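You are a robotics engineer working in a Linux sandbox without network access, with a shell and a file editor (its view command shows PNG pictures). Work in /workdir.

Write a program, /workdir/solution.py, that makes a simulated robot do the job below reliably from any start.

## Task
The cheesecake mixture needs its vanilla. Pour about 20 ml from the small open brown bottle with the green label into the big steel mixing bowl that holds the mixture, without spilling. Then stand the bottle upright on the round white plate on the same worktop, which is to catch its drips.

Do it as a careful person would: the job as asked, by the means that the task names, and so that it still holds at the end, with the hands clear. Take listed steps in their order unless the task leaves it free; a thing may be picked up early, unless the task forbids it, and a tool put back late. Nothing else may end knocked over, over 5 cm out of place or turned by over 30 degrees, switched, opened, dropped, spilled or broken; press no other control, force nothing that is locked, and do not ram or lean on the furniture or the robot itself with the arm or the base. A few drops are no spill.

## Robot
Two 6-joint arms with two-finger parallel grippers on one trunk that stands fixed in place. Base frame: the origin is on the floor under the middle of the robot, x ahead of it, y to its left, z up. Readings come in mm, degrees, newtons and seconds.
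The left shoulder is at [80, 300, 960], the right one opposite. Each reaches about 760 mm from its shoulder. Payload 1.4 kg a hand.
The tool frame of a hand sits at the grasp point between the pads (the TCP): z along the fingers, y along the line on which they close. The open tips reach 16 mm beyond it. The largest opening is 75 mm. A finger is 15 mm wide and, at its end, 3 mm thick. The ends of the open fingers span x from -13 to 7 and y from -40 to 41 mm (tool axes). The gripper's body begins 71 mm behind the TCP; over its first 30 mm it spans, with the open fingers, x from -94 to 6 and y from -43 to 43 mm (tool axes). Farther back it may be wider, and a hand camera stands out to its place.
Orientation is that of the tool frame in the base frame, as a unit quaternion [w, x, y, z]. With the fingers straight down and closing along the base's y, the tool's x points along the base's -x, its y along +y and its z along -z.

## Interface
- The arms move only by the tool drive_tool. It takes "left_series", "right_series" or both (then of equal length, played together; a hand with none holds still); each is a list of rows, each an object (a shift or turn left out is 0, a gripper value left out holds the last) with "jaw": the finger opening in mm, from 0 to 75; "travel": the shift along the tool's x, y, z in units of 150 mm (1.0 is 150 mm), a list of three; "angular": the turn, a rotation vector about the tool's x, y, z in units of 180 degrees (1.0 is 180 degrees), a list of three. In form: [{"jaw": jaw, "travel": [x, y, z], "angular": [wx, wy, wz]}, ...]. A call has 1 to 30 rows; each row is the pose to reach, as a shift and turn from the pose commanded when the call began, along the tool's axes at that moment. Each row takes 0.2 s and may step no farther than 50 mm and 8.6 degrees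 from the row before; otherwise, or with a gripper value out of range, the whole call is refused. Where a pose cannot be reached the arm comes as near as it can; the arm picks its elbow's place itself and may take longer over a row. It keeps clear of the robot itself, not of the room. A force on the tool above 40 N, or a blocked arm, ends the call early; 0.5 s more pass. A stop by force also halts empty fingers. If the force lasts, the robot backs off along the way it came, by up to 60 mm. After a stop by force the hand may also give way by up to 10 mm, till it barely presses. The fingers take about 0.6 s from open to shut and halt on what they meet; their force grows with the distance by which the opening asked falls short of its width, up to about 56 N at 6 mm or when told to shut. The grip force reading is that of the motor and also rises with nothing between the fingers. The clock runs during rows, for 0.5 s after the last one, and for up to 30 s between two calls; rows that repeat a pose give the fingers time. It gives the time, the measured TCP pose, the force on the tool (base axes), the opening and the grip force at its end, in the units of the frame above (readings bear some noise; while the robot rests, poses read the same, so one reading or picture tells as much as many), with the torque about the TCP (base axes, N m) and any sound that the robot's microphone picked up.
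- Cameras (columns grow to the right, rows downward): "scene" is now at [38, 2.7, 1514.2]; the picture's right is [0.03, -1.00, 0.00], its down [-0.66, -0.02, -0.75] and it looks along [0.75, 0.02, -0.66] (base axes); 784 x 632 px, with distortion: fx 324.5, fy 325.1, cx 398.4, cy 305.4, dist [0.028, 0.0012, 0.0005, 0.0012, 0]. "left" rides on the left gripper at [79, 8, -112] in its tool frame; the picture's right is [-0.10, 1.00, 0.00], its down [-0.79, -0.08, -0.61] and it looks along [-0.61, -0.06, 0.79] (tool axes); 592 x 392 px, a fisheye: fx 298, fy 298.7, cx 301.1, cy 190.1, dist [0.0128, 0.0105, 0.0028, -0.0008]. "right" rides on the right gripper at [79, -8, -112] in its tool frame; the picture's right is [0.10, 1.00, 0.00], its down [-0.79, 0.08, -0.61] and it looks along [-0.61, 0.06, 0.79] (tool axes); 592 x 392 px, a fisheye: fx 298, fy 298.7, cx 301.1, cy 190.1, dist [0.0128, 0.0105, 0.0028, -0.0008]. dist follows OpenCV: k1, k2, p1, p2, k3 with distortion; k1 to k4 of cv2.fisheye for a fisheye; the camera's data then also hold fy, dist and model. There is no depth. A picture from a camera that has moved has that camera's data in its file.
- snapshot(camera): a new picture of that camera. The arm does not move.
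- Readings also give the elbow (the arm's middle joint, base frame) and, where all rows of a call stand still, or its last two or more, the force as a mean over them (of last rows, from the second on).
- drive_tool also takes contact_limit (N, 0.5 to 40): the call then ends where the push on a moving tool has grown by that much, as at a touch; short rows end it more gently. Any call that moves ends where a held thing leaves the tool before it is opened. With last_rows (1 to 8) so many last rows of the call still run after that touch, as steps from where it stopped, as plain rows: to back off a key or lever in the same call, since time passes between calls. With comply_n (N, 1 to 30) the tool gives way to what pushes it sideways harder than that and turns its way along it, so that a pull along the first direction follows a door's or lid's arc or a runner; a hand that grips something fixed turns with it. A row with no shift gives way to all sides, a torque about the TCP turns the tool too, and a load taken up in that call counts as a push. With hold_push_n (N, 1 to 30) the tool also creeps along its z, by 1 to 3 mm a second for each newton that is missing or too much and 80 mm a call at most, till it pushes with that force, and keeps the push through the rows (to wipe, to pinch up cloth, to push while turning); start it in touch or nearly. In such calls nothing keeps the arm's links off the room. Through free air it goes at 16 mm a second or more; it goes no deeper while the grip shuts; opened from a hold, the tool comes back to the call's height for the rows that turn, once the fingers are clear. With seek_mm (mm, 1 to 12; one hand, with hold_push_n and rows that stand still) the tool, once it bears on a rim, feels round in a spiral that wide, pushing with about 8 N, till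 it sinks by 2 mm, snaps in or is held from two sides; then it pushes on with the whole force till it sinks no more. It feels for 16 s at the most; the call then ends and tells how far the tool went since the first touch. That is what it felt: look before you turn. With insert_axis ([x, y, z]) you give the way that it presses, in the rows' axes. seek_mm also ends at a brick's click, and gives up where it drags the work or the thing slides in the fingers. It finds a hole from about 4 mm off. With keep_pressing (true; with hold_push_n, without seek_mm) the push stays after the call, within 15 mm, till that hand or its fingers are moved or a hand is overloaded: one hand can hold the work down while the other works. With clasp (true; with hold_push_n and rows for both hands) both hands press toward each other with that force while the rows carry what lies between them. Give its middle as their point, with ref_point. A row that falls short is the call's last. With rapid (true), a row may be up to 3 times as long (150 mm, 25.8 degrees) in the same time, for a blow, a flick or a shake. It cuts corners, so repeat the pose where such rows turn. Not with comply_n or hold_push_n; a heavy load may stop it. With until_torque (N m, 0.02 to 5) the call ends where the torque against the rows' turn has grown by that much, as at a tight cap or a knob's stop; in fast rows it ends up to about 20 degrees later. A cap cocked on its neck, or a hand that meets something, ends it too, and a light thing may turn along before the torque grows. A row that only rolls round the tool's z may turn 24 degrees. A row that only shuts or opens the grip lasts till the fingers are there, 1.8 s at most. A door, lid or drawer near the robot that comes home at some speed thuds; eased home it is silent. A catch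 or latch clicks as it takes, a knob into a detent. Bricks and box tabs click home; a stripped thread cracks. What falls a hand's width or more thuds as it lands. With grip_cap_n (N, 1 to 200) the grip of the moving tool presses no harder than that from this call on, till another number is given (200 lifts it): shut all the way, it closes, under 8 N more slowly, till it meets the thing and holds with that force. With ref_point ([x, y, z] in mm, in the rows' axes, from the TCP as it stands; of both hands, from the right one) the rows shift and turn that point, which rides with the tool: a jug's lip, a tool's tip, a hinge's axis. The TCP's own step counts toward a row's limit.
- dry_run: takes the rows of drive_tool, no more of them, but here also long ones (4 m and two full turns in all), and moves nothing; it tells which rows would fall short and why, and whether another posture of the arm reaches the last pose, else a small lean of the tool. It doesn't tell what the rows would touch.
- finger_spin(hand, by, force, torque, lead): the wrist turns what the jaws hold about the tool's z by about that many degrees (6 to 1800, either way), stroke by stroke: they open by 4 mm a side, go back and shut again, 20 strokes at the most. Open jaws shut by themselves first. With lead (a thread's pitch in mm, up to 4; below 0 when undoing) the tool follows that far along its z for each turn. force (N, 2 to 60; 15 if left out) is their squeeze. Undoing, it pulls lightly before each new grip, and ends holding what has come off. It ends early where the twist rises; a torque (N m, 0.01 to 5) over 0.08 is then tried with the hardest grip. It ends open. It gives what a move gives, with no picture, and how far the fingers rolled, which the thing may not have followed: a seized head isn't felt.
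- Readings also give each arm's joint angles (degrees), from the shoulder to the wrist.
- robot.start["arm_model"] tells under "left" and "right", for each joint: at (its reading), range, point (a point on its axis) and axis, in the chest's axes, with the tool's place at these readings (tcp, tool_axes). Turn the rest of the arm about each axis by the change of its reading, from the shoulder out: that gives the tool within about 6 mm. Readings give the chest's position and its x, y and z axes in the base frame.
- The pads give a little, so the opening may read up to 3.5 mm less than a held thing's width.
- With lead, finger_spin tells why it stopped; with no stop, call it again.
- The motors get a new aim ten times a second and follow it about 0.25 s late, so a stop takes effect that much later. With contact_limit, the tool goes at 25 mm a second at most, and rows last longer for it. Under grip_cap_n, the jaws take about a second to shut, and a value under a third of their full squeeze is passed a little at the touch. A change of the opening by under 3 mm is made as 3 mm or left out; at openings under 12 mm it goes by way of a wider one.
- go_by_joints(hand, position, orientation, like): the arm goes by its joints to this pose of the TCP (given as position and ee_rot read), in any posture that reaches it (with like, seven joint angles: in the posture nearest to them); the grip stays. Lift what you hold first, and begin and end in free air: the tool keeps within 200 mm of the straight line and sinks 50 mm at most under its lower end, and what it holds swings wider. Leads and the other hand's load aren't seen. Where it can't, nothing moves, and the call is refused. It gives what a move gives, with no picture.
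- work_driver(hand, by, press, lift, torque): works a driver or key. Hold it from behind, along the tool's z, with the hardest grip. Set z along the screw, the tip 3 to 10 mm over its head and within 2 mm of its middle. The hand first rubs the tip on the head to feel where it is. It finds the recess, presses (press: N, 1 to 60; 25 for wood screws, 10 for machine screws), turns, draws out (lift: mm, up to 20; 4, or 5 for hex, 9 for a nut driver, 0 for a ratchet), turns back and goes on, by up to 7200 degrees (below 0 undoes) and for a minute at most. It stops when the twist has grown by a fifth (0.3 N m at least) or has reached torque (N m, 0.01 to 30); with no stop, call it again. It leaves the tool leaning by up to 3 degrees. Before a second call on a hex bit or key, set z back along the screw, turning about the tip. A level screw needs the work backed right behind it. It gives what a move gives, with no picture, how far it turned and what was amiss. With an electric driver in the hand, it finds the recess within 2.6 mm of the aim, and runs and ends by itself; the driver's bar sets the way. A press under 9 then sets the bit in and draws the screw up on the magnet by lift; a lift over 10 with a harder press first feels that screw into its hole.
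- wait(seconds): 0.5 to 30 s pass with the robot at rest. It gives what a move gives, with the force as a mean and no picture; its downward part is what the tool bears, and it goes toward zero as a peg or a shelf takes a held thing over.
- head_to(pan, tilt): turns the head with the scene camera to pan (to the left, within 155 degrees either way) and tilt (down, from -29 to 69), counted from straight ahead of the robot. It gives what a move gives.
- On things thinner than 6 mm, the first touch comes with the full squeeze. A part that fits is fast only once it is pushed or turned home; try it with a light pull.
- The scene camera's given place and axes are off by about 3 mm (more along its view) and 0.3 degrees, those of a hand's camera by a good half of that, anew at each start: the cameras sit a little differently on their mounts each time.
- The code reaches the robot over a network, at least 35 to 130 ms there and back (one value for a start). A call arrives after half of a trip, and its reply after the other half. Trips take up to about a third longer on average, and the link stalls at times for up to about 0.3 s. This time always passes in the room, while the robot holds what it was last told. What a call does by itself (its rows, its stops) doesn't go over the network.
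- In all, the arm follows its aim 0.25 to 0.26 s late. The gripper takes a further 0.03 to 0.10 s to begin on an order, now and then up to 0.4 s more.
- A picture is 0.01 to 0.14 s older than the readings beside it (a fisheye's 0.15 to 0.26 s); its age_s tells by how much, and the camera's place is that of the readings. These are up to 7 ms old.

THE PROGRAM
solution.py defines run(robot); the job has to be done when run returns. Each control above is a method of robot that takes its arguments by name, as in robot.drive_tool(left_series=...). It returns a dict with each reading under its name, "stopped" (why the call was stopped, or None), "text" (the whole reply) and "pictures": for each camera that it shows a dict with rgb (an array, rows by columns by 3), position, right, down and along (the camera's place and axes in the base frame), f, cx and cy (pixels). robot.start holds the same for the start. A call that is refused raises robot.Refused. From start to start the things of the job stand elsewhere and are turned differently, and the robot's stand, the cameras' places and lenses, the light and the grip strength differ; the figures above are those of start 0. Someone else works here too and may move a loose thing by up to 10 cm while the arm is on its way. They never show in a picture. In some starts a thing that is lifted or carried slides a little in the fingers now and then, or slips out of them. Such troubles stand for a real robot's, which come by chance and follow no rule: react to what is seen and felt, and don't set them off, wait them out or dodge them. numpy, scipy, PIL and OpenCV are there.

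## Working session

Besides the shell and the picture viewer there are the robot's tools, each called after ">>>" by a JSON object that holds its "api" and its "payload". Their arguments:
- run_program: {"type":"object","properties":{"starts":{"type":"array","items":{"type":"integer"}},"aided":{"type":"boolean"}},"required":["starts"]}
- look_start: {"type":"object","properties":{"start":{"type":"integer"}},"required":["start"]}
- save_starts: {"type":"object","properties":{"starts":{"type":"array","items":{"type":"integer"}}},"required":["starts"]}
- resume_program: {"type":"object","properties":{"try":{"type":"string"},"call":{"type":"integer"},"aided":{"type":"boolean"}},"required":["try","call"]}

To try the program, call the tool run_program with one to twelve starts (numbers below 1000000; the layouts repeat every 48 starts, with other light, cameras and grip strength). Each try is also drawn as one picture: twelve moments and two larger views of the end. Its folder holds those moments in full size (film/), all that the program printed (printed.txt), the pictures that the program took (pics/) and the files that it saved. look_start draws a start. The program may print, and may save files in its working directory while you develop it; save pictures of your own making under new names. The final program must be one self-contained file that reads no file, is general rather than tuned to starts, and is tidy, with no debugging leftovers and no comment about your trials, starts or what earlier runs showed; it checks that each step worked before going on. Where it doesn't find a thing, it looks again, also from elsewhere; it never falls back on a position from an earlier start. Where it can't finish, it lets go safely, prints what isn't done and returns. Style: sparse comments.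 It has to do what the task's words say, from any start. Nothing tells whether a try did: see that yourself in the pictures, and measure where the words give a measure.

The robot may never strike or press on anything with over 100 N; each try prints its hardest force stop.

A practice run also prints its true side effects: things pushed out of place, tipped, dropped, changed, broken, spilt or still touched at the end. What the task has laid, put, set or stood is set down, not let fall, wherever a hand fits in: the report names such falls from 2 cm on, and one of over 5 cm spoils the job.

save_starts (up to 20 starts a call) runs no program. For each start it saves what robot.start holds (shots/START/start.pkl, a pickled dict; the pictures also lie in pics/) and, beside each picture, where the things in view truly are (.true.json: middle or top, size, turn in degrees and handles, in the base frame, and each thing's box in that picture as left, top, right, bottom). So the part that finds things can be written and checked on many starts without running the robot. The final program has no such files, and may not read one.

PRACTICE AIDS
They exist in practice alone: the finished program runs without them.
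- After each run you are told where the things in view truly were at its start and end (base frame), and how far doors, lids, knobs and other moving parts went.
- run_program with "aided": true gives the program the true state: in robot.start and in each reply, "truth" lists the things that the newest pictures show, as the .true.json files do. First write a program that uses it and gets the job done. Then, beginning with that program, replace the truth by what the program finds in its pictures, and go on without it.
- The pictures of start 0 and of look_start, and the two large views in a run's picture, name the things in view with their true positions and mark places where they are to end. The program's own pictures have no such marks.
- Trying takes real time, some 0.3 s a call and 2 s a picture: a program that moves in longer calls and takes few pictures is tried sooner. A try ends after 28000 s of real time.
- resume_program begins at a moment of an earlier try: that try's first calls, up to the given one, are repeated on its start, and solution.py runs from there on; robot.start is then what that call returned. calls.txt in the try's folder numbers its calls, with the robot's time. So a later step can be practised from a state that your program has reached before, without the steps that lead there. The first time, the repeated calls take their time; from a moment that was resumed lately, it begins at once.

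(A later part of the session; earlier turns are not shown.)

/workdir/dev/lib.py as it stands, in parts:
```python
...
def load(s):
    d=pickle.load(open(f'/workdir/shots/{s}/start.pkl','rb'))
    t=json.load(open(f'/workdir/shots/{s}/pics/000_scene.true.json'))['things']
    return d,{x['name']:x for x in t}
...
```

```bash
cd /workdir && ls && cat dev/base.py
```

```text
dev
pics
runs
shots
solution.py
start0
import numpy as np
import cv2
from scipy.spatial.transform import Rotation as Rot

UP = np.array([0.0, 0.0, 1.0])


class Failed(Exception):
    pass


class Slipped(Exception):
    pass


def unit(v):
    return np.asarray(v, float) / np.linalg.norm(v, axis=-1, keepdims=True)


def flat(v):
    return np.array([v[0], v[1], 0.0])


def heading(deg):
    return np.array([np.cos(np.radians(deg)), np.sin(np.radians(deg)), 0.0])


def bearing(v):
    return np.degrees(np.arctan2(v[1], v[0]))


def turn(vector):
    return Rot.from_rotvec(vector).as_matrix()


def turn_of(R):
    return Rot.from_matrix(R).as_rotvec()


def turn_between(a, b):
    normal = np.cross(unit(a), unit(b))
    return turn(normal / np.sinc(angle_between(a, b) / 180))


def angle_between(a, b):
    return np.degrees(np.arccos(np.clip(unit(a) @ unit(b), -1, 1)))


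def grip_frame(axis, to_hand, pitch):
    """Tool axes for a side grip on something with this axis, the fingers pitched toward its foot."""
    to_hand = unit(to_hand - (to_hand @ axis) * axis)
    c, s = np.cos(np.radians(pitch)), np.sin(np.radians(pitch))
    x, z = s * to_hand - c * axis, -c * to_hand - s * axis
    return np.array([x, np.cross(z, x), z]).T


class Arm:
    JOINTS = [0, 1, 3, 4, 5, 6]

    def __init__(self, start, name):
        m, j = start['arm_model'][name], self.JOINTS
        chest, axes = np.array(start['chest position']), np.array(start['chest axes'])
        self.at, self.range = np.array(m['at'])[j], np.array(m['range'])[j]
        self.points = np.array(m['point'])[j] @ axes + chest
        self.axes = unit(np.array(m['axis'])[j] @ axes)
        self.tcp = np.array(m['tcp']) @ axes + chest
        self.R = Rot.from_matrix((np.array(m['tool_axes']) @ axes).T).as_matrix()
        self.shoulder = np.r_[self.points[0, :2], self.points[1, 2]]

    def forward(self, q):
        R, t, points, axes = np.eye(3), np.zeros(3), [], []
        for p, a, angle in zip(self.points, self.axes, np.radians(q - self.at)):
            points.append(R @ p + t)
            axes.append(R @ a)
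            step = cv2.Rodrigues(a * angle)[0]
            t, R = t + R @ (p - step @ p), R @ step
        return R @ self.tcp + t, R @ self.R, np.array(points), np.array(axes)

    def solve(self, p, R, q, bend):
        low, high = self.range[:, 0] + 3, self.range[:, 1] - 3
        low[2] = bend
        q = np.clip(q, low, high)
        for _ in range(30):
            at, frame, points, axes = self.forward(q)
            miss = np.r_[p - at, 200 * cv2.Rodrigues(R @ frame.T)[0].ravel()]
            if np.linalg.norm(miss) < 0.5:
                return q
            J = np.vstack([np.cross(axes, at - points).T, 200 * axes.T])
            step = np.degrees(np.linalg.solve(J.T @ J + 25 * np.eye(6), J.T @ miss))
            q = np.clip(q + step * min(1, 20 / np.abs(step).max()), low, high)
        return None


class Hand:
    def __init__(self, robot, name):
        self.robot, self.name = robot, name
        self.arm = Arm(robot.start, name)
        self.read(robot.start)
        self.aim_p, self.aim_R = self.p, self.R
        self.jaw = float(np.clip(round(self.gap), 0, 75))
        self.held = None

    def read(self, reply):
        self.p = np.array(reply[self.name + '_position'], float)
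        w, x, y, z = reply[self.name + '_ee_rot']
        self.R = Rot.from_quat([x, y, z, w]).as_matrix()
        self.q = np.array(reply[self.name + '_joint angles'])[Arm.JOINTS]
        self.gap, self.time = reply[self.name + '_finger_gap'], reply['time']
        self.last = reply  #DEV

    def reaches(self, p, R, bend=25):
        return any(self.arm.solve(p, R, q, bend) is not None for q in (self.q, self.arm.at))

    def within_reach(self, p, R, bend=30):
        inward = unit(flat(self.arm.shoulder - p))
        for d in range(0, 300, 10):
            if self.reaches(p + d * inward, R, bend):
                return p + d * inward
        raise Failed(f'the {self.name} arm cannot reach a pose on its way')

    def series(self, poses):
        rows = [{'jaw': self.jaw,
                 'travel': (self.aim_R.T @ (p - self.aim_p) / 150).tolist(),
                 'angular': (turn_of(self.aim_R.T @ R) / np.pi).tolist()} for p, R in poses]
        return {self.name + '_series': rows}

    def play(self, poses, **options):
        reply = self.robot.drive_tool(**self.series(poses), **options)
        self.read(reply)
        odd = [l for l in reply['text'].split('\n') if not l.startswith(('left', 'right', 'time', 'chest', 'head')) or 'short' in l]  #DEV
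        if odd: log('ODD', odd)  #DEV
        self.aim_p, self.aim_R = poses[-1]
        if reply['stopped'] or np.linalg.norm(self.p - self.aim_p) > 70:
            self.aim_p, self.aim_R = self.p, self.R
        if self.held and not 42 < self.gap < 54:
            raise Slipped
        return reply['stopped']

    def command(self, p, R, mm=30, deg=6, **options):
        p0, R0 = self.aim_p, self.aim_R
        w = turn_of(R @ R0.T)
        n = int(np.ceil(max(1, np.linalg.norm(p - p0) / mm, np.degrees(np.linalg.norm(w)) / deg)))
        poses = [(p0 + (p - p0) * k / n, turn(w * k / n) @ R0) for k in range(1, n + 1)]
        for i in range(0, n, 30):
            stopped = self.play(poses[i:i + 30], **options)
            if stopped:
                return stopped

    def shift(self, by, **options):
        return self.command(self.aim_p + by, self.aim_R, **options)

    def go(self, p, R, tries=1, near=4, **options):
        """Bring the read pose to p, R; the command leads it by the sag and friction seen so far."""
        for attempt in range(tries):
            if attempt and np.linalg.norm(p - self.p) < near and np.linalg.norm(turn_of(R @ self.R.T)) < 0.025:
                break
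            stopped = self.command(p + self.aim_p - self.p, self.aim_R @ self.R.T @ R, **options)
            if stopped:
                raise Failed(f'the {self.name} arm was stopped: {stopped}')

    def set_jaw(self, jaw, rows=3):
        self.jaw = float(jaw)
        self.play([(self.aim_p, self.aim_R)] * rows)
```

```bash
cd /workdir && cat dev/vis.py
```

```text
WORKTOP = 900.0
BOTTLE_R, BOTTLE_H, STRIPES, STRIPE_W = 24.3, 124.0, (10.6, 62.2), 4.4
BOWL_R, RIM_W, RIM_Z = 142.0, 12.0, WORKTOP + 141.0
PLATE_R, PLATE_RIM_Z, PLATE_WELL_Z = 99.0, WORKTOP + 19.0, WORKTOP + 9.0
SURE, LIKELY = 0.95, 0.78


class View:
    def __init__(self, picture):
        self.cam = picture
        self.eye = np.array(picture['position'], float)
        self.axes = np.array([picture['right'], picture['down'], picture['along']], float)
        self.rgb = picture['rgb'].astype(np.float32)
        self.log = np.log(cv2.GaussianBlur(self.rgb, (0, 0), 0.6) + 10)

    def project(self, points):
        c, k = self.cam, self.cam['dist']
        x, y, z = np.moveaxis((points - self.eye) @ self.axes.T, -1, 0)
        if c['model'] == 'fisheye':
            r = np.hypot(x, y) + 1e-9
            t = np.arctan2(r, z)
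            s = t * np.polyval([k[3], k[2], k[1], k[0], 1], t * t) / r
            x, y = x * s, y * s
        else:
            z = np.maximum(z, 0.2 * np.hypot(x, y) + 1e-6)
            a, b = x / z, y / z
            r2 = a * a + b * b
            s = np.polyval([k[4], k[1], k[0], 1], r2)
            x = a * s + 2 * k[2] * a * b + k[3] * (r2 + 2 * a * a)
            y = b * s + k[2] * (r2 + 2 * b * b) + 2 * k[3] * a * b
        return np.stack([c['cx'] + c['f'] * x, c['cy'] + c['fy'] * y], -1)

    def ray(self, pixel):
        c = self.cam
        K = np.array([[c['f'], 0, c['cx']], [0, c['fy'], c['cy']], [0, 0, 1]])
        undo = cv2.fisheye.undistortPoints if c['model'] == 'fisheye' else cv2.undistortPoints
        x, y = undo(np.array([[pixel]], float), K, np.array(c['dist'], float))[0, 0]
        return unit(np.array([x, y, 1]) @ self.axes)

    def sample(self, image, points):
        uv = self.project(points).astype(np.float32).reshape(len(points), -1, 2)
        out = cv2.remap(image, uv[..., 0], uv[..., 1], cv2.INTER_LINEAR, borderMode=cv2.BORDER_REPLICATE)
        return out.reshape(points.shape[:-1] + image.shape[2:])

    def pixel_mm(self, point):
        return np.linalg.norm(point - self.eye) / self.cam['f']

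    def green(self):
        r, g, b = np.moveaxis(self.log, -1, 0)
        return np.clip(np.minimum(g - r, 1.5 * (g - b) + 0.25) / 0.3, 0, 1)


def climb(score, start, spread, rounds=14, count=250):
    rng = np.random.default_rng(0)
    best, cov = np.array(start, float), np.diag(np.square(spread, dtype=float))
    for _ in range(rounds):
        tries = rng.multivariate_normal(best, cov, count)
        tries[0] = best
        values = score(tries)
        top = np.argsort(-values)[:count // 10]
        best, cov = tries[top[0]], 0.4 * cov + 0.6 * np.cov(tries[top].T)
    return best, values[top[0]]


def lattice(*ranges):
    return np.stack(np.meshgrid(*ranges, indexing='ij'), -1).reshape(-1, len(ranges))


def label_score(view, green, middle, axis, reach):
    """How well bottles with these label middles and axes fit: both stripes, the outline and the green."""
    base = middle - np.mean(STRIPES) * axis
    side = unit(np.cross(axis, view.eye - middle))
    front = np.cross(side, axis)

    def surface(angles, heights, radius):
        ring = np.cos(angles)[..., None] * front[:, None] + np.sin(angles)[..., None] * side[:, None]
        return (base[:, None] + radius * ring)[:, :, None] + np.asarray(heights)[:, None] * axis[:, None, None]

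    around = np.radians(np.linspace(-66, 66, 15))[None]
    offsets = np.array([-1, -1, 1, 1]) * STRIPE_W / 2 + np.array([-1, 1, -1, 1]) * np.minimum(reach, [9, 2, 2, 9])
    red = view.sample(view.log, surface(around, np.add.outer(STRIPES, offsets).ravel(), BOTTLE_R))[..., 0]
    red = red.reshape(len(middle), -1, 2, 4)
    rise, fall = red[..., 1] - red[..., 0], red[..., 2] - red[..., 3]
    stripes = np.tanh(0.35 * (rise + fall) + 0.6 * np.minimum(rise, fall)).mean(1)

    limb = np.arccos(BOTTLE_R / np.linalg.norm(np.cross(axis, view.eye - middle), axis=1))[:, None] * [-1, 1]
    heights = np.linspace(6, 68, 16)
    step = view.sample(view.log, surface(limb, heights, BOTTLE_R - reach)) \
        - view.sample(view.log, surface(limb, heights, BOTTLE_R + reach))
    outline = np.tanh(np.linalg.norm(step, axis=-1)).mean((1, 2))

    heights = np.linspace(16, 57, 6)
    colour = view.sample(green, surface(around, heights, BOTTLE_R)).mean((1, 2)) \
        - view.sample(green, surface(limb, heights, BOTTLE_R + 2 + 2 * reach)).mean((1, 2))
    return 0.3 * stripes.sum(1) + 0.4 * stripes.min(1) + 0.6 * outline + 0.5 * np.minimum(colour, 0.35)


def green_patches(green, least):
    mask = cv2.morphologyEx((green > 0.7).astype(np.uint8), cv2.MORPH_CLOSE, np.ones((3, 3), np.uint8))
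    _, _, stats, centres = cv2.connectedComponentsWithStats(mask)
    order = 1 + np.argsort(-stats[1:, cv2.CC_STAT_AREA])
    return [(centres[i], stats[i, cv2.CC_STAT_HEIGHT]) for i in order[:12] if stats[i, cv2.CC_STAT_AREA] >= least]


def within_work_area(p):
    return 300 < p[0] < 900 and abs(p[1]) < 450


def find_standing_bottle(view, floor=WORKTOP):
    green, height = view.green(), floor + np.mean(STRIPES)
    found, most = None, 0.0
    for pixel, _ in green_patches(green, 8):
        ray = view.ray(pixel)
        guess = view.eye + ray * (height - view.eye[2]) / min(ray[2], -0.05)
        if not within_work_area(guess):
            continue

        def score(xy):
            middle = np.c_[xy, np.full(len(xy), height)]
            return label_score(view, green, middle, np.tile(UP, (len(xy), 1)), view.pixel_mm(guess))

        grid = guess[:2] + lattice(np.arange(-40, 70, 2.0), np.arange(-36, 37, 2.0))
        xy, value = climb(score, grid[np.argmax(score(grid))], [2, 2], 5, 100)
        if value > most:
            found, most = np.r_[xy, floor], value
    return found, most


def fit_bottle(view, base, axis, leeway=45, nearer=0.2):
    """The bottle's base and axis near a guess, in the frame that the camera's readings give."""
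    green = view.green()
    middle = base + np.mean(STRIPES) * axis
    distance = np.linalg.norm(middle - view.eye)
    depth = (middle - view.eye) / distance
    side = unit(np.cross(axis, depth))
    frame = np.array([side, np.cross(depth, side), depth])

    def pose(x):
        at = view.eye + (middle - view.eye + x[:, :2] @ frame[:2]) * (1 + x[:, 2:3] / distance)
        return at, unit(axis + np.radians(x[:, 3:]) @ [side, np.cross(axis, side)])

    def score(reach):
        reach = max(reach, view.pixel_mm(middle))
        return lambda x: label_score(view, green, *pose(x), reach) - 0.0004 * np.square(x[:, 3:]).sum(1)

    span = np.arange(-leeway, leeway + 1, 3.0)
    grid = lattice(span, span, np.linspace(-nearer, nearer, 7) * distance, [0], [0])
    values = np.concatenate([score(3.0)(part) for part in np.array_split(grid, 1 + len(grid) // 2000)])
    fits = [climb(score(2.0), grid[i], [3, 2, 0.04 * distance, 4, 3], 6, 200) for i in np.argsort(-values)[:4]]
    x = max(fits, key=lambda fit: fit[1])[0]
    x, value = climb(score(0.9), x, [1, 1, 0.015 * distance, 1.5, 2])
    at, axis = pose(x[None])
    return at[0] - np.mean(STRIPES) * axis[0], axis[0], value


def spot_bottle(view, base, axis):
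    """The upright bottle in a hand camera's view: near the guess, else at any green patch."""
    best = fit_bottle(view, base, axis)
    for pixel, rows in green_patches(view.green(), 120)[:4]:
        if best[2] > SURE:
            break
        middle = view.eye + view.ray(pixel) * (STRIPES[1] - STRIPES[0] - STRIPE_W) * view.cam['f'] / rows
        if np.linalg.norm(middle - base) < 200:
            fit = fit_bottle(view, middle - np.mean(STRIPES) * axis, axis, 30, 0.3)
            best = max(best, fit, key=lambda f: f[2])
    return best


def circle(centres, radius, z, count=72):
    a = np.linspace(0, 2 * np.pi, count, endpoint=False)
    return np.c_[centres, np.full(len(centres), z)][:, None] + radius * np.c_[np.cos(a), np.sin(a), 0 * a]


def find_circle(score, step):
    grid = lattice(np.arange(400, 900, step), np.arange(-450, 450, step))
    values = np.concatenate([score(part, step) for part in np.array_split(grid, 1 + len(grid) // 4000)])
    fits = [climb(lambda xy: score(xy, 3.0), grid[i], [step, step], 6, 100) for i in np.argsort(-values)[:5]]
    return max(fits, key=lambda fit: fit[1])


def find_plate(view):
    grey = view.log.min(-1)

    def score(xy, reach):
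        inner = view.sample(grey, circle(xy, PLATE_R - reach - 1, PLATE_RIM_Z))
        outer = view.sample(grey, circle(xy, PLATE_R + reach + 1, PLATE_RIM_Z))
        well = view.sample(grey, circle(xy, PLATE_R * 0.6, PLATE_RIM_Z))
        return np.tanh(0.7 * np.minimum(inner - outer, well - outer + 0.3)).mean(1)

    return find_circle(score, 6.0)


def find_bowl(view):
    grey = view.log.mean(-1)
    warm = np.clip(view.log[..., 1] - view.log[..., 2], -0.1, 0.15)

    def score(xy, reach):
        at = lambda image, radius: view.sample(image, circle(xy, radius, RIM_Z))
        outer = np.tanh(2 * np.linalg.norm(at(view.log, BOWL_R - reach) - at(view.log, BOWL_R + reach), axis=-1))
        lighter = np.tanh(at(grey, BOWL_R - RIM_W - 12) - at(grey, BOWL_R + reach + 4))
        mixture = at(warm, 0.4 * BOWL_R) + at(warm, 0.75 * BOWL_R)
        return (0.6 * outer + 0.4 * lighter + mixture).mean(1)

    return find_circle(score, 5.0)
```

```bash
cd /workdir && cat dev/job.py dev/x1.py dev/devlog.py dev/build.py
```

```text
PITCH, GRIP_H = 30.0, 52.0
LIP_OFFSET, POUR_Z, POUR_BEARING = np.array([5.0, -70.0, 0.0]), RIM_Z + 106.0, 105.0


class Job:
    def __init__(self, robot):
        self.robot = robot
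        self.left, self.right = Hand(robot, 'left'), Hand(robot, 'right')

    def view(self, camera):
        reply = self.robot.snapshot(camera=camera)
        self.truth = {t['name']: t for t in reply.get('truth', [])}  #DEV
        return View(reply['pictures'][camera])

    def approach_direction(self, hand, spot):
        straight = bearing(spot - hand.arm.shoulder)
        to_bowl = flat(self.bowl - spot)
        if np.linalg.norm(to_bowl) < BOWL_R + 110:
            straight += np.clip(bearing(to_bowl) - straight, -25, 25)
        return heading(straight)

    def take(self, hand, spot):
        ahead, base, axis = self.approach_direction(hand, spot), spot, UP
        stages = [(135, 115, 48), (100, 45, PITCH), (55, 8, PITCH), (0, 0, PITCH)]
        stage = 0
        for _ in range(14):
            back, above, pitch = stages[stage]
            R = grip_frame(axis, -ahead, pitch)
            p = base + (GRIP_H + above) * axis - back * ahead
            if stage == 0:
                p = hand.within_reach(p, R)
            hand.go(p, R, mm=30 if stage < 2 else 14)
            seen, seen_axis, score = spot_bottle(self.view(hand.name), base, axis)
            show(hand, f'take {stage} seen {(seen - base).round(1)} {np.degrees(seen_axis[:2]).round(1)} {score:.2f}')  #DEV
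            if score < LIKELY:
                return False
            moved = np.linalg.norm(seen - base)
            base, axis = seen, seen_axis
            miss = grip_frame(axis, -ahead, 0).T @ (base + GRIP_H * axis - hand.p)
            if moved > 45:
                ahead = self.approach_direction(hand, base)
                if stage:
                    hand.shift(-60 * flat(hand.R[:, 2]) + 40 * UP)
                stage = 0
            elif stage < 3:
                stage += 1
            elif np.all(np.abs(miss) < [5, 5, 3.5]):
                break
        else:
            return False
        log('miss', miss.round(1))  #DEV
        hand.set_jaw(0)
        show(hand, f'shut {hand.last[hand.name + "_finger_force"]}')  #DEV
        if not 42 < hand.gap < 54:
            hand.set_jaw(75)
            return False
        hand.held = hand.R.T @ (base - hand.p), hand.R.T @ axis
        hand.vertical, hand.floor = axis, base[2]
        self.check_hold(hand)
        return True

    def check_hold(self, hand):
        base, axis = hand.p + hand.R @ hand.held[0], hand.R @ hand.held[1]
        base, axis, score = fit_bottle(self.view(hand.name), base, axis, 24, 0.08)
        if score > LIKELY:
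            hand.held = hand.R.T @ (base - hand.p), hand.R.T @ axis
        log('hold', round(score, 2), 'h', (-hand.held[0] @ hand.held[1]).round(1), hand.held[0].round(1), hand.held[1].round(3), tr(self))  #DEV
        return score > LIKELY

    def pick(self, hand, spot):
        for _ in range(4):
            if self.take(hand, spot):
                start = hand.p, hand.R
                try:
                    hand.shift(35 * UP, mm=10)
                    show(hand, 'lift')  #DEV
                    self.check_hold(hand)
                    hand.go(start[0] + 60 * UP, start[1], mm=15)
                    show(hand, 'lift')  #DEV
                    self.check_hold(hand)
                    return
                except Slipped:
                    hand.held = None
                    show(hand, 'slipped')  #DEV
                    self.view(hand.name); log(tr(self))  #DEV
                    hand.set_jaw(75)
            hand.shift(-70 * unit(flat(hand.R[:, 2])) + 20 * UP)
        raise Failed('the bottle could not be picked up')

    def pour_pose(self, tilt, back=0.0, z=POUR_Z):
        """The pose of the left hand that holds the lip over the bowl, or so far short of it."""
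        toward, t = heading(POUR_BEARING), np.radians(tilt)
        axis, top = UP * np.cos(t) + toward * np.sin(t), UP * np.sin(t) - toward * np.cos(t)
        base, held_axis = self.left.held
        R = grip_frame(axis, heading(POUR_BEARING + 90) + 0.07 * top, PITCH)
        R = turn_between(R @ held_axis, axis) @ R
        lip = self.bowl + LIP_OFFSET - back * toward
        p = lip - R @ (base + BOTTLE_H * held_axis)
        return np.r_[p[:2], z], R

    def to_reading(self, p, R):
        shoulder = self.left.arm.shoulder
        return shoulder + self.bend @ (p - shoulder), self.bend @ R

    def measure_bend(self):
        """The turn about the shoulder from where the held bottle is seen to where the readings put it."""
        hand, view = self.left, self.view('scene')
        axis = hand.R @ hand.held[1]
        read = hand.p + hand.R @ hand.held[0] + np.mean(STRIPES) * axis
        shoulder = hand.arm.shoulder
        guess = shoulder + self.bend.T @ (read - shoulder)
        base, axis, score = fit_bottle(view, guess - np.mean(STRIPES) * axis, axis, 48, 0.02)
        ray = unit(base + np.mean(STRIPES) * axis - view.eye)
        along = ray @ (shoulder - view.eye)
        reach = along ** 2 + np.sum((read - shoulder) ** 2) - np.sum((shoulder - view.eye) ** 2)
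        seen = view.eye + ray * (along + np.sqrt(max(reach, 0)))
        log('bend', round(score, 2), 'seen-read', (seen - read).round(1), 'centre', (seen + 25.6 * axis).round(0), 'tilt', angle_between(axis, UP).round(1), 'read', angle_between(hand.R @ hand.held[1], UP).round(1), tr(self))  #DEV
        if score < LIKELY or np.linalg.norm(seen - read) > 75:
            return False
        self.bend = turn_between(seen - shoulder, read - shoulder)
        return True

    def carry_to_bowl(self):
        hand = self.left
        self.bend = turn(np.radians(1.5) * heading(bearing(self.bowl - hand.arm.shoulder) - 90))
        self.way = [(hand.p, hand.R)]
        for tilt, back, z in [(25, 130, RIM_Z + 60), (55, 60, POUR_Z)]:
            p, R = self.pour_pose(tilt, back, z)
            p, R = self.to_reading(hand.within_reach(p, R), R)
            hand.go(p, R, mm=22, deg=5)
            self.way.append((p, R))
            show(hand, 'way')  #DEV
        self.check_hold(hand)
        self.measure_bend()
        hand.go(*self.to_reading(*self.pour_pose(68)), 2, 8, mm=15, deg=3)
        show(hand, 'over')  #DEV
        self.measure_bend()
        hand.go(*self.to_reading(*self.pour_pose(69)), 2, 5, mm=15, deg=3)
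        show(hand, 'over')  #DEV

    def watch_pose(self):
        lip = self.bowl + LIP_OFFSET
        look = heading(bearing(lip - self.right.arm.shoulder) + 14)
        R = grip_frame(UP, -look, 36)
        return self.right.within_reach(flat(lip) - 235 * look + (RIM_Z + 35) * UP, R), R

    def set_down(self, hand, spot):
        pass

    def run(self):
        view = View(self.robot.start['pictures']['scene'])
        self.bowl = np.r_[find_bowl(view)[0], RIM_Z]
        spot = find_standing_bottle(view)[0]
        self.left.shift(120 * UP - 30 * heading(90))
        self.pick(self.left, spot)
        self.carry_to_bowl()
        self.right.shift(130 * UP)
        self.right.go(*self.watch_pose(), 2, 8)
        show(self.right, 'watch')  #DEV
        experiment(self)  #DEV


def run(robot):
    Job(robot).run()
def experiment(job):
    import pickle
    hand = job.left; d = heading(POUR_BEARING + 90); data = []
    def shot(cams):
        for c in cams:
            r = job.robot.snapshot(camera=c)
            t = [x for x in r.get('truth', []) if 'extract' in x['name']]
            data.append(dict(cam=c, pic=r['pictures'][c], truth=t, time=hand.time, p=hand.p, R=hand.R, held=hand.held, taken=r['taken']))
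    def tilt(step):
        lip = hand.aim_p + hand.aim_R @ (hand.held[0] + BOTTLE_H * hand.held[1])
        Q = turn(d * np.radians(step))
        hand.command(lip + Q @ (hand.aim_p - lip), Q @ hand.aim_R, deg=2 if step > 0 else 8)
        show(hand, f'tilt {angle_between(hand.R @ hand.held[1], UP):.2f}')
    shot(['right', 'right'])
    for step, n in [(7, 0), (2, 0), (2, 0), (2, 1), (2, 1), (2, 2), (2, 6)]:
        tilt(step); shot(['right', 'right', 'right', 'left'])
        for k in range(n):
            hand.read(job.robot.wait(seconds=0.5 + (k > 2))); shot(['right', 'right'])
    tilt(-20); shot(['right'])
    pickle.dump(data, open('data.pkl', 'wb'))
    dump(job)


def log(*a):
    with open('log.txt', 'a') as f: print(*a, file=f)

def show(h, tag):
    e = np.degrees(turn_of(h.R @ h.aim_R.T))
    log(tag, '| t', h.time, 'p', h.p.round(0), 'err', (h.p - h.aim_p).round(0), e.round(1), 'q', h.q.round(0), 'gap', h.gap, 'Fz', h.last[h.name + '_force'][2])

def tr(job):
    t = job.truth.get('vanilla extract bottle')
    return 'TRUE', t and (t['centre'], t['tilt'], t['foot_top_z'])

def dump(job):
    hand = job.left
    job.right.shift(np.array([-100, -130, 0]))
    hand.go(*job.way[2], mm=22)
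    p, R = job.pour_pose(112, 0, 1110)
    p = p + [-120, -170, 0]
    hand.go(p, hand.R); hand.go(p, R)
    job.robot.wait(seconds=20)
import sys,re
mode=sys.argv[1]
s=''.join(open(f'/workdir/dev/{f}.py').read() for f in ('base','vis','job'))
if mode=='final':
    s='\n'.join(l for l in s.split('\n') if not l.endswith('#DEV'))
else:
    s+=open('/workdir/dev/devlog.py').read()+''.join('\n'+open(f).read() for f in sys.argv[2:])
open('/workdir/solution.py','w').write(s)
compile(s,'solution.py','exec')
```

```bash
cd /workdir && ls runs; ls runs/008_start8; cat runs/008_start8/log.txt | cut -c1-230; cat dev/grid.py dev/lib.py; nproc
```

```text
004_start8
005_start8
006_start0
006_start1
006_start56
006_start8
007_start8
008_start0
008_start8
calls.txt
data.pkl
film
film.png
log.txt
pics
printed.txt
solution.py
take 0 seen [ -5.1 -11.5  10.5] [-1.1  3. ] 1.05 | t 5.1 p [ 434.   22. 1070.] err [-1.  3.  1.] [0.  0.3 0.6] q [37. 16. 73. 49. 91.  0.] gap 75.0 Fz 3.0
take 1 seen [ 2.4  1.7 -2.1] [-1.1  2.9] 1.28 | t 6.8 p [ 459.   -9. 1006.] err [ 3.  1. -1.] [0.4 0.  0.2] q [ 38.  10. 108.  -1.  90.   1.] gap 75.0 Fz 2.0
take 2 seen [ 0.3  5.3 -2.6] [1.8 0.2] 1.31 | t 8.8 p [489. -33. 969.] err [-3.  3. -0.] [0.6 0.3 0.1] q [ 38.  21. 103.  -6.  90.   2.] gap 75.0 Fz 2.1
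take 3 seen [ 1.3  6.4 -1.1] [1.7 0.6] 1.37 | t 10.8 p [541. -70. 963.] err [-3. -2.  5.] [-0.6 -0.6  0.1] q [37. 36. 80.  4. 90.  2.] gap 75.0 Fz -1.3
take 3 seen [-0.4  0.1  0.7] [1.2 0.2] 1.40 | t 11.9 p [546. -60. 960.] err [ 0. -2.  8.] [-0.7 -0.6  0.3] q [36. 36. 80.  5. 89.  1.] gap 75.0 Fz 0.6
miss [ 2.4 -1.8 -3.4]
shut 50.7 | t 13.7 p [546. -60. 960.] err [ 0. -3.  8.] [-0.7 -0.5 -0.1] q [36. 36. 80.  5. 88.  1.] gap 47.1 Fz 1.4
hold 1.32 h 54.4 [49.   0.4 24. ] [-0.864 -0.015 -0.503] ('TRUE', ([541.0, -58.0, 962.0], 0, [900.0, 1024.0]))
lift | t 15.3 p [538. -54. 964.] err [ -7.   3. -23.] [1.7 2.7 0. ] q [36. 36. 76. 13. 88.  1.] gap 47.1 Fz -3.9
hold 1.35 h 53.5 [48.2  0.6 23.8] [-0.846 -0.004 -0.533] ('TRUE', ([534.0, -53.0, 965.0], 4, [901.0, 1029.0]))
lift | t 17.0 p [ 548.  -61. 1015.] err [ -4.   2. -27.] [ 1.9  3.  -0. ] q [36. 36. 68. 18. 88.  1.] gap 47.1 Fz -4.9
hold 1.32 h 53.7 [47.6  0.2 25.2] [-0.846 -0.014 -0.532] ('TRUE', ([544.0, -60.0, 1015.0], 1, [953.0, 1078.0]))
way | t 20.5 p [ 612.   42. 1131.] err [ -5.  -1. -12.] [ 1.2  1.9 -1.2] q [ 29.  46.  24.  51. 117.  47.] gap 47.1 Fz -6.5
way | t 22.3 p [ 669.   56. 1147.] err [  1.  -1. -28.] [ 2.4  3.6 -0.3] q [ 21.  44.  35.  32. 101.  65.] gap 47.1 Fz -1.3
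hold 1.16 h 58.4 [50.4  0.8 30.3] [-0.793 -0.012 -0.609] ('TRUE', ([663.0, 53.0, 1142.0], 53, [1078.0, 1207.0]))
bend 1.0 seen-read [-1.6 -6.5 -4.5] centre [ 662.   51. 1144.] tilt 57.3 read 53.9 ('TRUE', ([663.0, 53.0, 1143.0], 53, [1078.0, 1207.0]))
over | t 24.9 p [ 679.  110. 1148.] err [  3.  -1. -32.] [1.8 4.2 0.1] q [12. 36. 56. 14. 83. 74.] gap 47.1 Fz 3.4
bend 1.16 seen-read [-0.6 -4.8 -3.8] centre [ 672.  107. 1144.] tilt 72.0 read 68.8 ('TRUE', ([676.0, 108.0, 1141.0], 69, [1087.0, 1196.0]))
over | t 26.0 p [ 678.  109. 1152.] err [  5.   1. -31.] [1.8 4.3 0.4] q [12. 36. 56. 13. 83. 74.] gap 47.1 Fz 4.8
ODD ['right hand out of reach, approached as far as the arm can: row 5 (row 5: joint 4 at its end (1 is at the shoulder); short by 5.0 mm and 0.0 degrees)']
watch | t 31.1 p [ 506.  -27. 1075.] err [-3. -3. -4.] [-0.4  0.1 -0.7] q [ 26.  22.  70.  38.  70. -15.] gap 75.0 Fz 1.1
tilt 76.41 | t 32.7 p [ 679.  106. 1160.] err [  5.  -0. -30.] [1.7 4.1 0.2] q [11. 34. 62.  5. 81. 80.] gap 47.1 Fz 0.0
tilt 78.05 | t 33.7 p [ 679.  105. 1160.] err [  5.  -1. -32.] [1.9 4.5 0. ] q [11. 34. 63.  3. 81. 82.] gap 47.1 Fz -4.3
tilt 80.34 | t 34.7 p [ 680.  105. 1164.] err [  6.  -1. -31.] [1.7 4.3 0.2] q [11. 34. 64.  1. 81. 84.] gap 47.1 Fz -0.9
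tilt 82.06 | t 35.8 p [ 680.  104. 1165.] err [  6.  -1. -32.] [ 1.9  4.4 -0. ] q [11. 34. 65. -1. 81. 86.] gap 47.1 Fz 1.3
tilt 84.18 | t 38.0 p [ 680.  104. 1167.] err [  6.  -2. -32.] [1.8 4.5 0.1] q [11. 34. 66. -3. 81. 87.] gap 47.1 Fz 1.3
tilt 86.20 | t 40.4 p [ 680.  103. 1169.] err [  6.  -2. -33.] [1.8 4.4 0.1] q [11. 33. 68. -6. 81. 89.] gap 46.8 Fz -2.8
tilt 88.30 | t 44.0 p [ 681.  103. 1174.] err [  7.  -2. -30.] [1.8 4.  0.2] q [11. 33. 69. -8. 81. 91.] gap 46.8 Fz 0.4
tilt 70.35 | t 55.7 p [ 670.  109. 1173.] err [-3.  1. -8.] [ 0.3  1.7 -0.5] q [12. 34. 57. 12. 82. 74.] gap 46.8 Fz -5.8
import sys, cv2, numpy as np, glob
# grid.py out cols scale rot files...
out=sys.argv[1]; cols=int(sys.argv[2]); sc=float(sys.argv[3]); crop=sys.argv[4]
ims=[]
for f in sys.argv[5:]:
    im=cv2.imread(f)
    if crop!='-':
        x0,y0,x1,y1=map(int,crop.split(',')); im=im[y0:y1,x0:x1]
    im=cv2.resize(im,None,fx=sc,fy=sc,interpolation=cv2.INTER_CUBIC if sc>1 else cv2.INTER_AREA)
    cv2.putText(im,f.split('/')[-1][:-4],(3,14),0,0.5,(0,255,255),1)
    ims.append(im)
h=max(i.shape[0] for i in ims); w=max(i.shape[1] for i in ims)
ims=[np.pad(i,((0,h-i.shape[0]),(0,w-i.shape[1]),(0,0))) for i in ims]
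while len(ims)%cols: ims.append(ims[0]*0)
cv2.imwrite(out,np.vstack([np.hstack(ims[i:i+cols]) for i in range(0,len(ims),cols)]))
import pickle, json, numpy as np, cv2
from scipy.spatial.transform import Rotation as Rot
def load(s):
    d=pickle.load(open(f'/workdir/shots/{s}/start.pkl','rb'))
    t=json.load(open(f'/workdir/shots/{s}/pics/000_scene.true.json'))['things']
    return d,{x['name']:x for x in t}
def project(c,P):
    P=np.asarray(P,float)
    R=np.array([c['right'],c['down'],c['along']])
    q=(P-np.asarray(c['position']))@R.T
    k=c['dist']
    if c['model']=='fisheye':
        r=np.hypot(q[...,0],q[...,1])+1e-9
        th=np.arctan2(r,q[...,2]); t2=th*th
        s=th*(1+t2*(k[0]+t2*(k[1]+t2*(k[2]+t2*k[3]))))/r
        x,y=q[...,0]*s,q[...,1]*s
    else:
        z=np.maximum(q[...,2],1e-3)
        a,b=q[...,0]/z,q[...,1]/z
        r2=a*a+b*b; s=1+r2*(k[0]+r2*(k[1]+r2*k[4]))
        x=a*s+2*k[2]*a*b+k[3]*(r2+2*a*a); y=b*s+k[2]*(r2+2*b*b)+2*k[3]*a*b
    return np.stack([c['cx']+c['f']*x,c['cy']+c['fy']*y],-1)
class Arm:
    def __init__(s,d,h):
        m=d['arm_model'][h]; ix=[0,1,3,4,5,6]
        s.at=np.array(m['at'])[ix]; s.rng=np.array(m['range'])[ix]
        s.pt=np.array(m['point'])[ix]+np.array(d['chest position']); s.ax=np.array(m['axis'])[ix]
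        s.ax/=np.linalg.norm(s.ax,axis=1)[:,None]
        s.tcp=np.array(m['tcp'])+np.array(d['chest position']); s.R=Rot.from_matrix(np.array(m['tool_axes']).T).as_matrix()
    def fk(s,q):
        R=np.eye(3);t=np.zeros(3);P=[];A=[]
        for i in range(6):
            P.append(R@s.pt[i]+t);A.append(R@s.ax[i])
            Ri=cv2.Rodrigues(s.ax[i]*np.radians(q[i]-s.at[i]))[0]
            t=t+R@(s.pt[i]-Ri@s.pt[i]);R=R@Ri
        return R@s.tcp+t,R@s.R,np.array(P),np.array(A)
    def ik(s,p,R,q0,m=0):
        q=np.array(q0,float)
        for it in range(80):
            pp,RR,P,A=s.fk(q)
            e=np.r_[p-pp,200*cv2.Rodrigues(R@RR.T)[0].ravel()]
            if np.linalg.norm(e)<0.05:break
            J=np.vstack([np.cross(A,pp-P).T,200*A.T])
            dq=np.degrees(np.linalg.solve(J.T@J+25*np.eye(6),J.T@e))
            dq*=min(1,20/np.abs(dq).max())
            q=np.clip(q+dq,s.rng[:,0]+m,s.rng[:,1]-m)
        return q,np.linalg.norm(e)
def cam(f):
    c=json.load(open(f.replace('.png','.json'))); c['rgb']=cv2.imread(f)[...,::-1].copy()
    for k in ('position','right','down','along'): c[k]=np.array(c[k])
    return c
def rays(c,uv):
    uv=np.asarray(uv,float).reshape(-1,1,2)
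    K=np.array([[c['f'],0,c['cx']],[0,c['fy'],c['cy']],[0,0,1]])
    if c['model']=='fisheye': n=cv2.fisheye.undistortPoints(uv,K,np.array(c['dist'],float))[:,0]
    else: n=cv2.undistortPoints(uv,K,np.array(c['dist'],float))[:,0]
    v=np.c_[n,np.ones(len(n))]@np.array([c['right'],c['down'],c['along']])
    return v/np.linalg.norm(v,axis=1)[:,None]
2
```

View /workdir/start0/pics/000_scene.png

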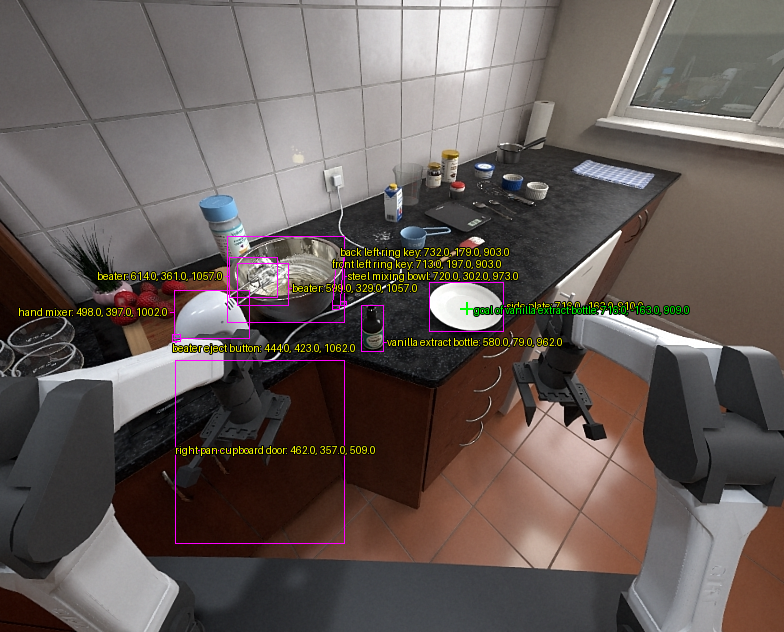

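```bash
cd /workdir && python3 - <<'E'
import pickle, numpy as np
D=pickle.load(open('runs/008_start8/data.pkl','rb'))
for i,d in enumerate(D):
    ax=d['R']@d['held'][1]
    print(i,d['cam'],d['time'],d['taken'],round(np.degrees(np.arccos(ax[2])),1),d['pic'].get('age_s'),[(t['centre'],t['tilt']) for t in d['truth']])
print(D[0]['pic'].keys()); print(D[10]['truth'])
E
ls runs/008_start8/pics | grep png | tr '\n' ' '
```

```text
0 right 26.0  69.3 0.246 [([675.0, 107.0, 1145.0], 69)]
1 right 26.0  69.3 0.249 [([675.0, 107.0, 1145.0], 69)]
2 right 32.7  76.4 0.248 [([676.0, 103.0, 1154.0], 77)]
3 right 32.7  76.4 0.241 [([676.0, 103.0, 1154.0], 77)]
4 right 32.7  76.4 0.244 [([676.0, 103.0, 1154.0], 77)]
5 left 32.7  76.4 0.22 [([676.0, 103.0, 1154.0], 77)]
6 right 33.7  78.1 0.23 [([676.0, 102.0, 1154.0], 79)]
7 right 33.7  78.1 0.257 [([676.0, 102.0, 1154.0], 79)]
8 right 33.7  78.1 0.226 [([676.0, 102.0, 1154.0], 79)]
9 left 33.7  78.1 0.212 [([676.0, 102.0, 1154.0], 79)]
10 right 34.7  80.3 0.232 [([678.0, 102.0, 1157.0], 81)]
11 right 34.7  80.3 0.225 [([678.0, 102.0, 1157.0], 81)]
12 right 34.7  80.3 0.228 [([678.0, 102.0, 1157.0], 81)]
13 left 34.7  80.3 0.214 [([678.0, 102.0, 1157.0], 81)]
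14 right 35.8  82.1 0.233 [([678.0, 101.0, 1159.0], 83)]
15 right 35.8  82.1 0.236 [([678.0, 101.0, 1159.0], 83)]
16 right 35.8  82.1 0.239 [([678.0, 101.0, 1159.0], 83)]
17 left 35.8  82.1 0.225 [([678.0, 101.0, 1159.0], 83)]
18 right 37.1  82.1 0.247 [([678.0, 101.0, 1159.0], 83)]
19 right 37.1  82.1 0.25 [([678.0, 101.0, 1159.0], 83)]
20 right 38.0  84.2 0.242 [([678.0, 101.0, 1161.0], 85)]
21 right 38.0  84.2 0.245 [([678.0, 101.0, 1161.0], 85)]
22 right 38.0  84.2 0.248 [([678.0, 101.0, 1161.0], 85)]
23 left 38.0  84.2 0.224 [([678.0, 101.0, 1161.0], 85)]
24 right 39.3  84.2 0.232 [([678.0, 101.0, 1161.0], 85)]
25 right 39.3  84.2 0.235 [([678.0, 101.0, 1161.0], 85)]
26 right 40.4  86.2 0.227 [([678.0, 101.0, 1163.0], 87)]
27 right 40.4  86.2 0.23 [([678.0, 101.0, 1163.0], 87)]
28 right 40.4  86.2 0.233 [([678.0, 101.0, 1163.0], 87)]
29 left 40.4  86.2 0.219 [([678.0, 101.0, 1163.0], 87)]
30 right 41.8  86.2 0.227 [([678.0, 101.0, 1163.0], 87)]
31 right 41.8  86.2 0.253 [([678.0, 101.0, 1163.0], 87)]
32 right 42.9  86.2 0.234 [([678.0, 101.0, 1163.0], 87)]
33 right 42.9  86.2 0.237 [([678.0, 101.0, 1163.0], 87)]
34 right 44.0  88.3 0.239 [([679.0, 101.0, 1168.0], 89)]
35 right 44.0  88.3 0.255 [([679.0, 101.0, 1168.0], 89)]
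36 right 44.0  88.3 0.235 [([679.0, 101.0, 1168.0], 89)]
37 left 44.0  88.3 0.221 [([679.0, 101.0, 1168.0], 89)]
38 right 45.4  88.3 0.229 [([679.0, 101.0, 1168.0], 89)]
39 right 45.4  88.3 0.255 [([679.0, 101.0, 1168.0], 89)]
40 right 46.6  88.3 0.257 [([679.0, 101.0, 1168.0], 89)]
41 right 46.6  88.3 0.25 [([679.0, 101.0, 1168.0], 89)]
42 right 47.8  88.3 0.251 [([679.0, 101.0, 1168.0], 89)]
43 right 47.8  88.3 0.244 [([679.0, 101.0, 1168.0], 89)]
44 right 50.0  88.3 0.23 [([679.0, 101.0, 1168.0], 89)]
45 right 50.0  88.3 0.243 [([679.0, 101.0, 1168.0], 89)]
46 right 52.2  88.3 0.252 [([679.0, 101.0, 1168.0], 89)]
47 right 52.2  88.3 0.232 [([679.0, 101.0, 1168.0], 89)]
48 right 54.4  88.3 0.251 [([679.0, 101.0, 1168.0], 89)]
49 right 54.4  88.3 0.254 [([679.0, 101.0, 1168.0], 89)]
50 right 55.7  70.3 0.245 [([668.0, 108.0, 1169.0], 71)]
dict_keys(['position', 'right', 'down', 'along', 'f', 'cx', 'cy', 'fy', 'dist', 'model', 'age_s', 'rgb'])
[{'name': 'vanilla extract bottle', 'centre': [678.0, 102.0, 1157.0], 'size': [49.0, 49.0, 124.0], 'yaw': 9.0, 'tilt': 81, 'foot_top_z': [1113.0, 1201.0]}]
000_left.png 000_right.png 000_scene.png 004_left.png 006_left.png 008_left.png 011_left.png 013_left.png 015_left.png 017_left.png 020_left.png 024_left.png 025_scene.png 027_scene.png 032_right.png 033_right.png 035_right.png 036_right.png 037_right.png 038_left.png 040_right.png 041_right.png 042_right.png 043_left.png 045_right.png 046_right.png 047_right.png 048_left.png 050_right.png 051_right.png 052_right.png 053_left.png 056_right.png 057_right.png 059_right.png 060_right.png 061_right.png 062_left.png 064_right.png 065_right.png 067_right.png 068_right.png 069_right.png 070_left.png 072_right.png 073_right.png 076_right.png 077_right.png 079_right.png 080_right.png 081_right.png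 082_left.png 084_right.png 085_right.png 087_right.png 088_right.png 090_right.png 091_right.png 094_right.png 095_right.png 097_right.png 098_right.png 100_right.png 101_right.png 104_right.png 
```

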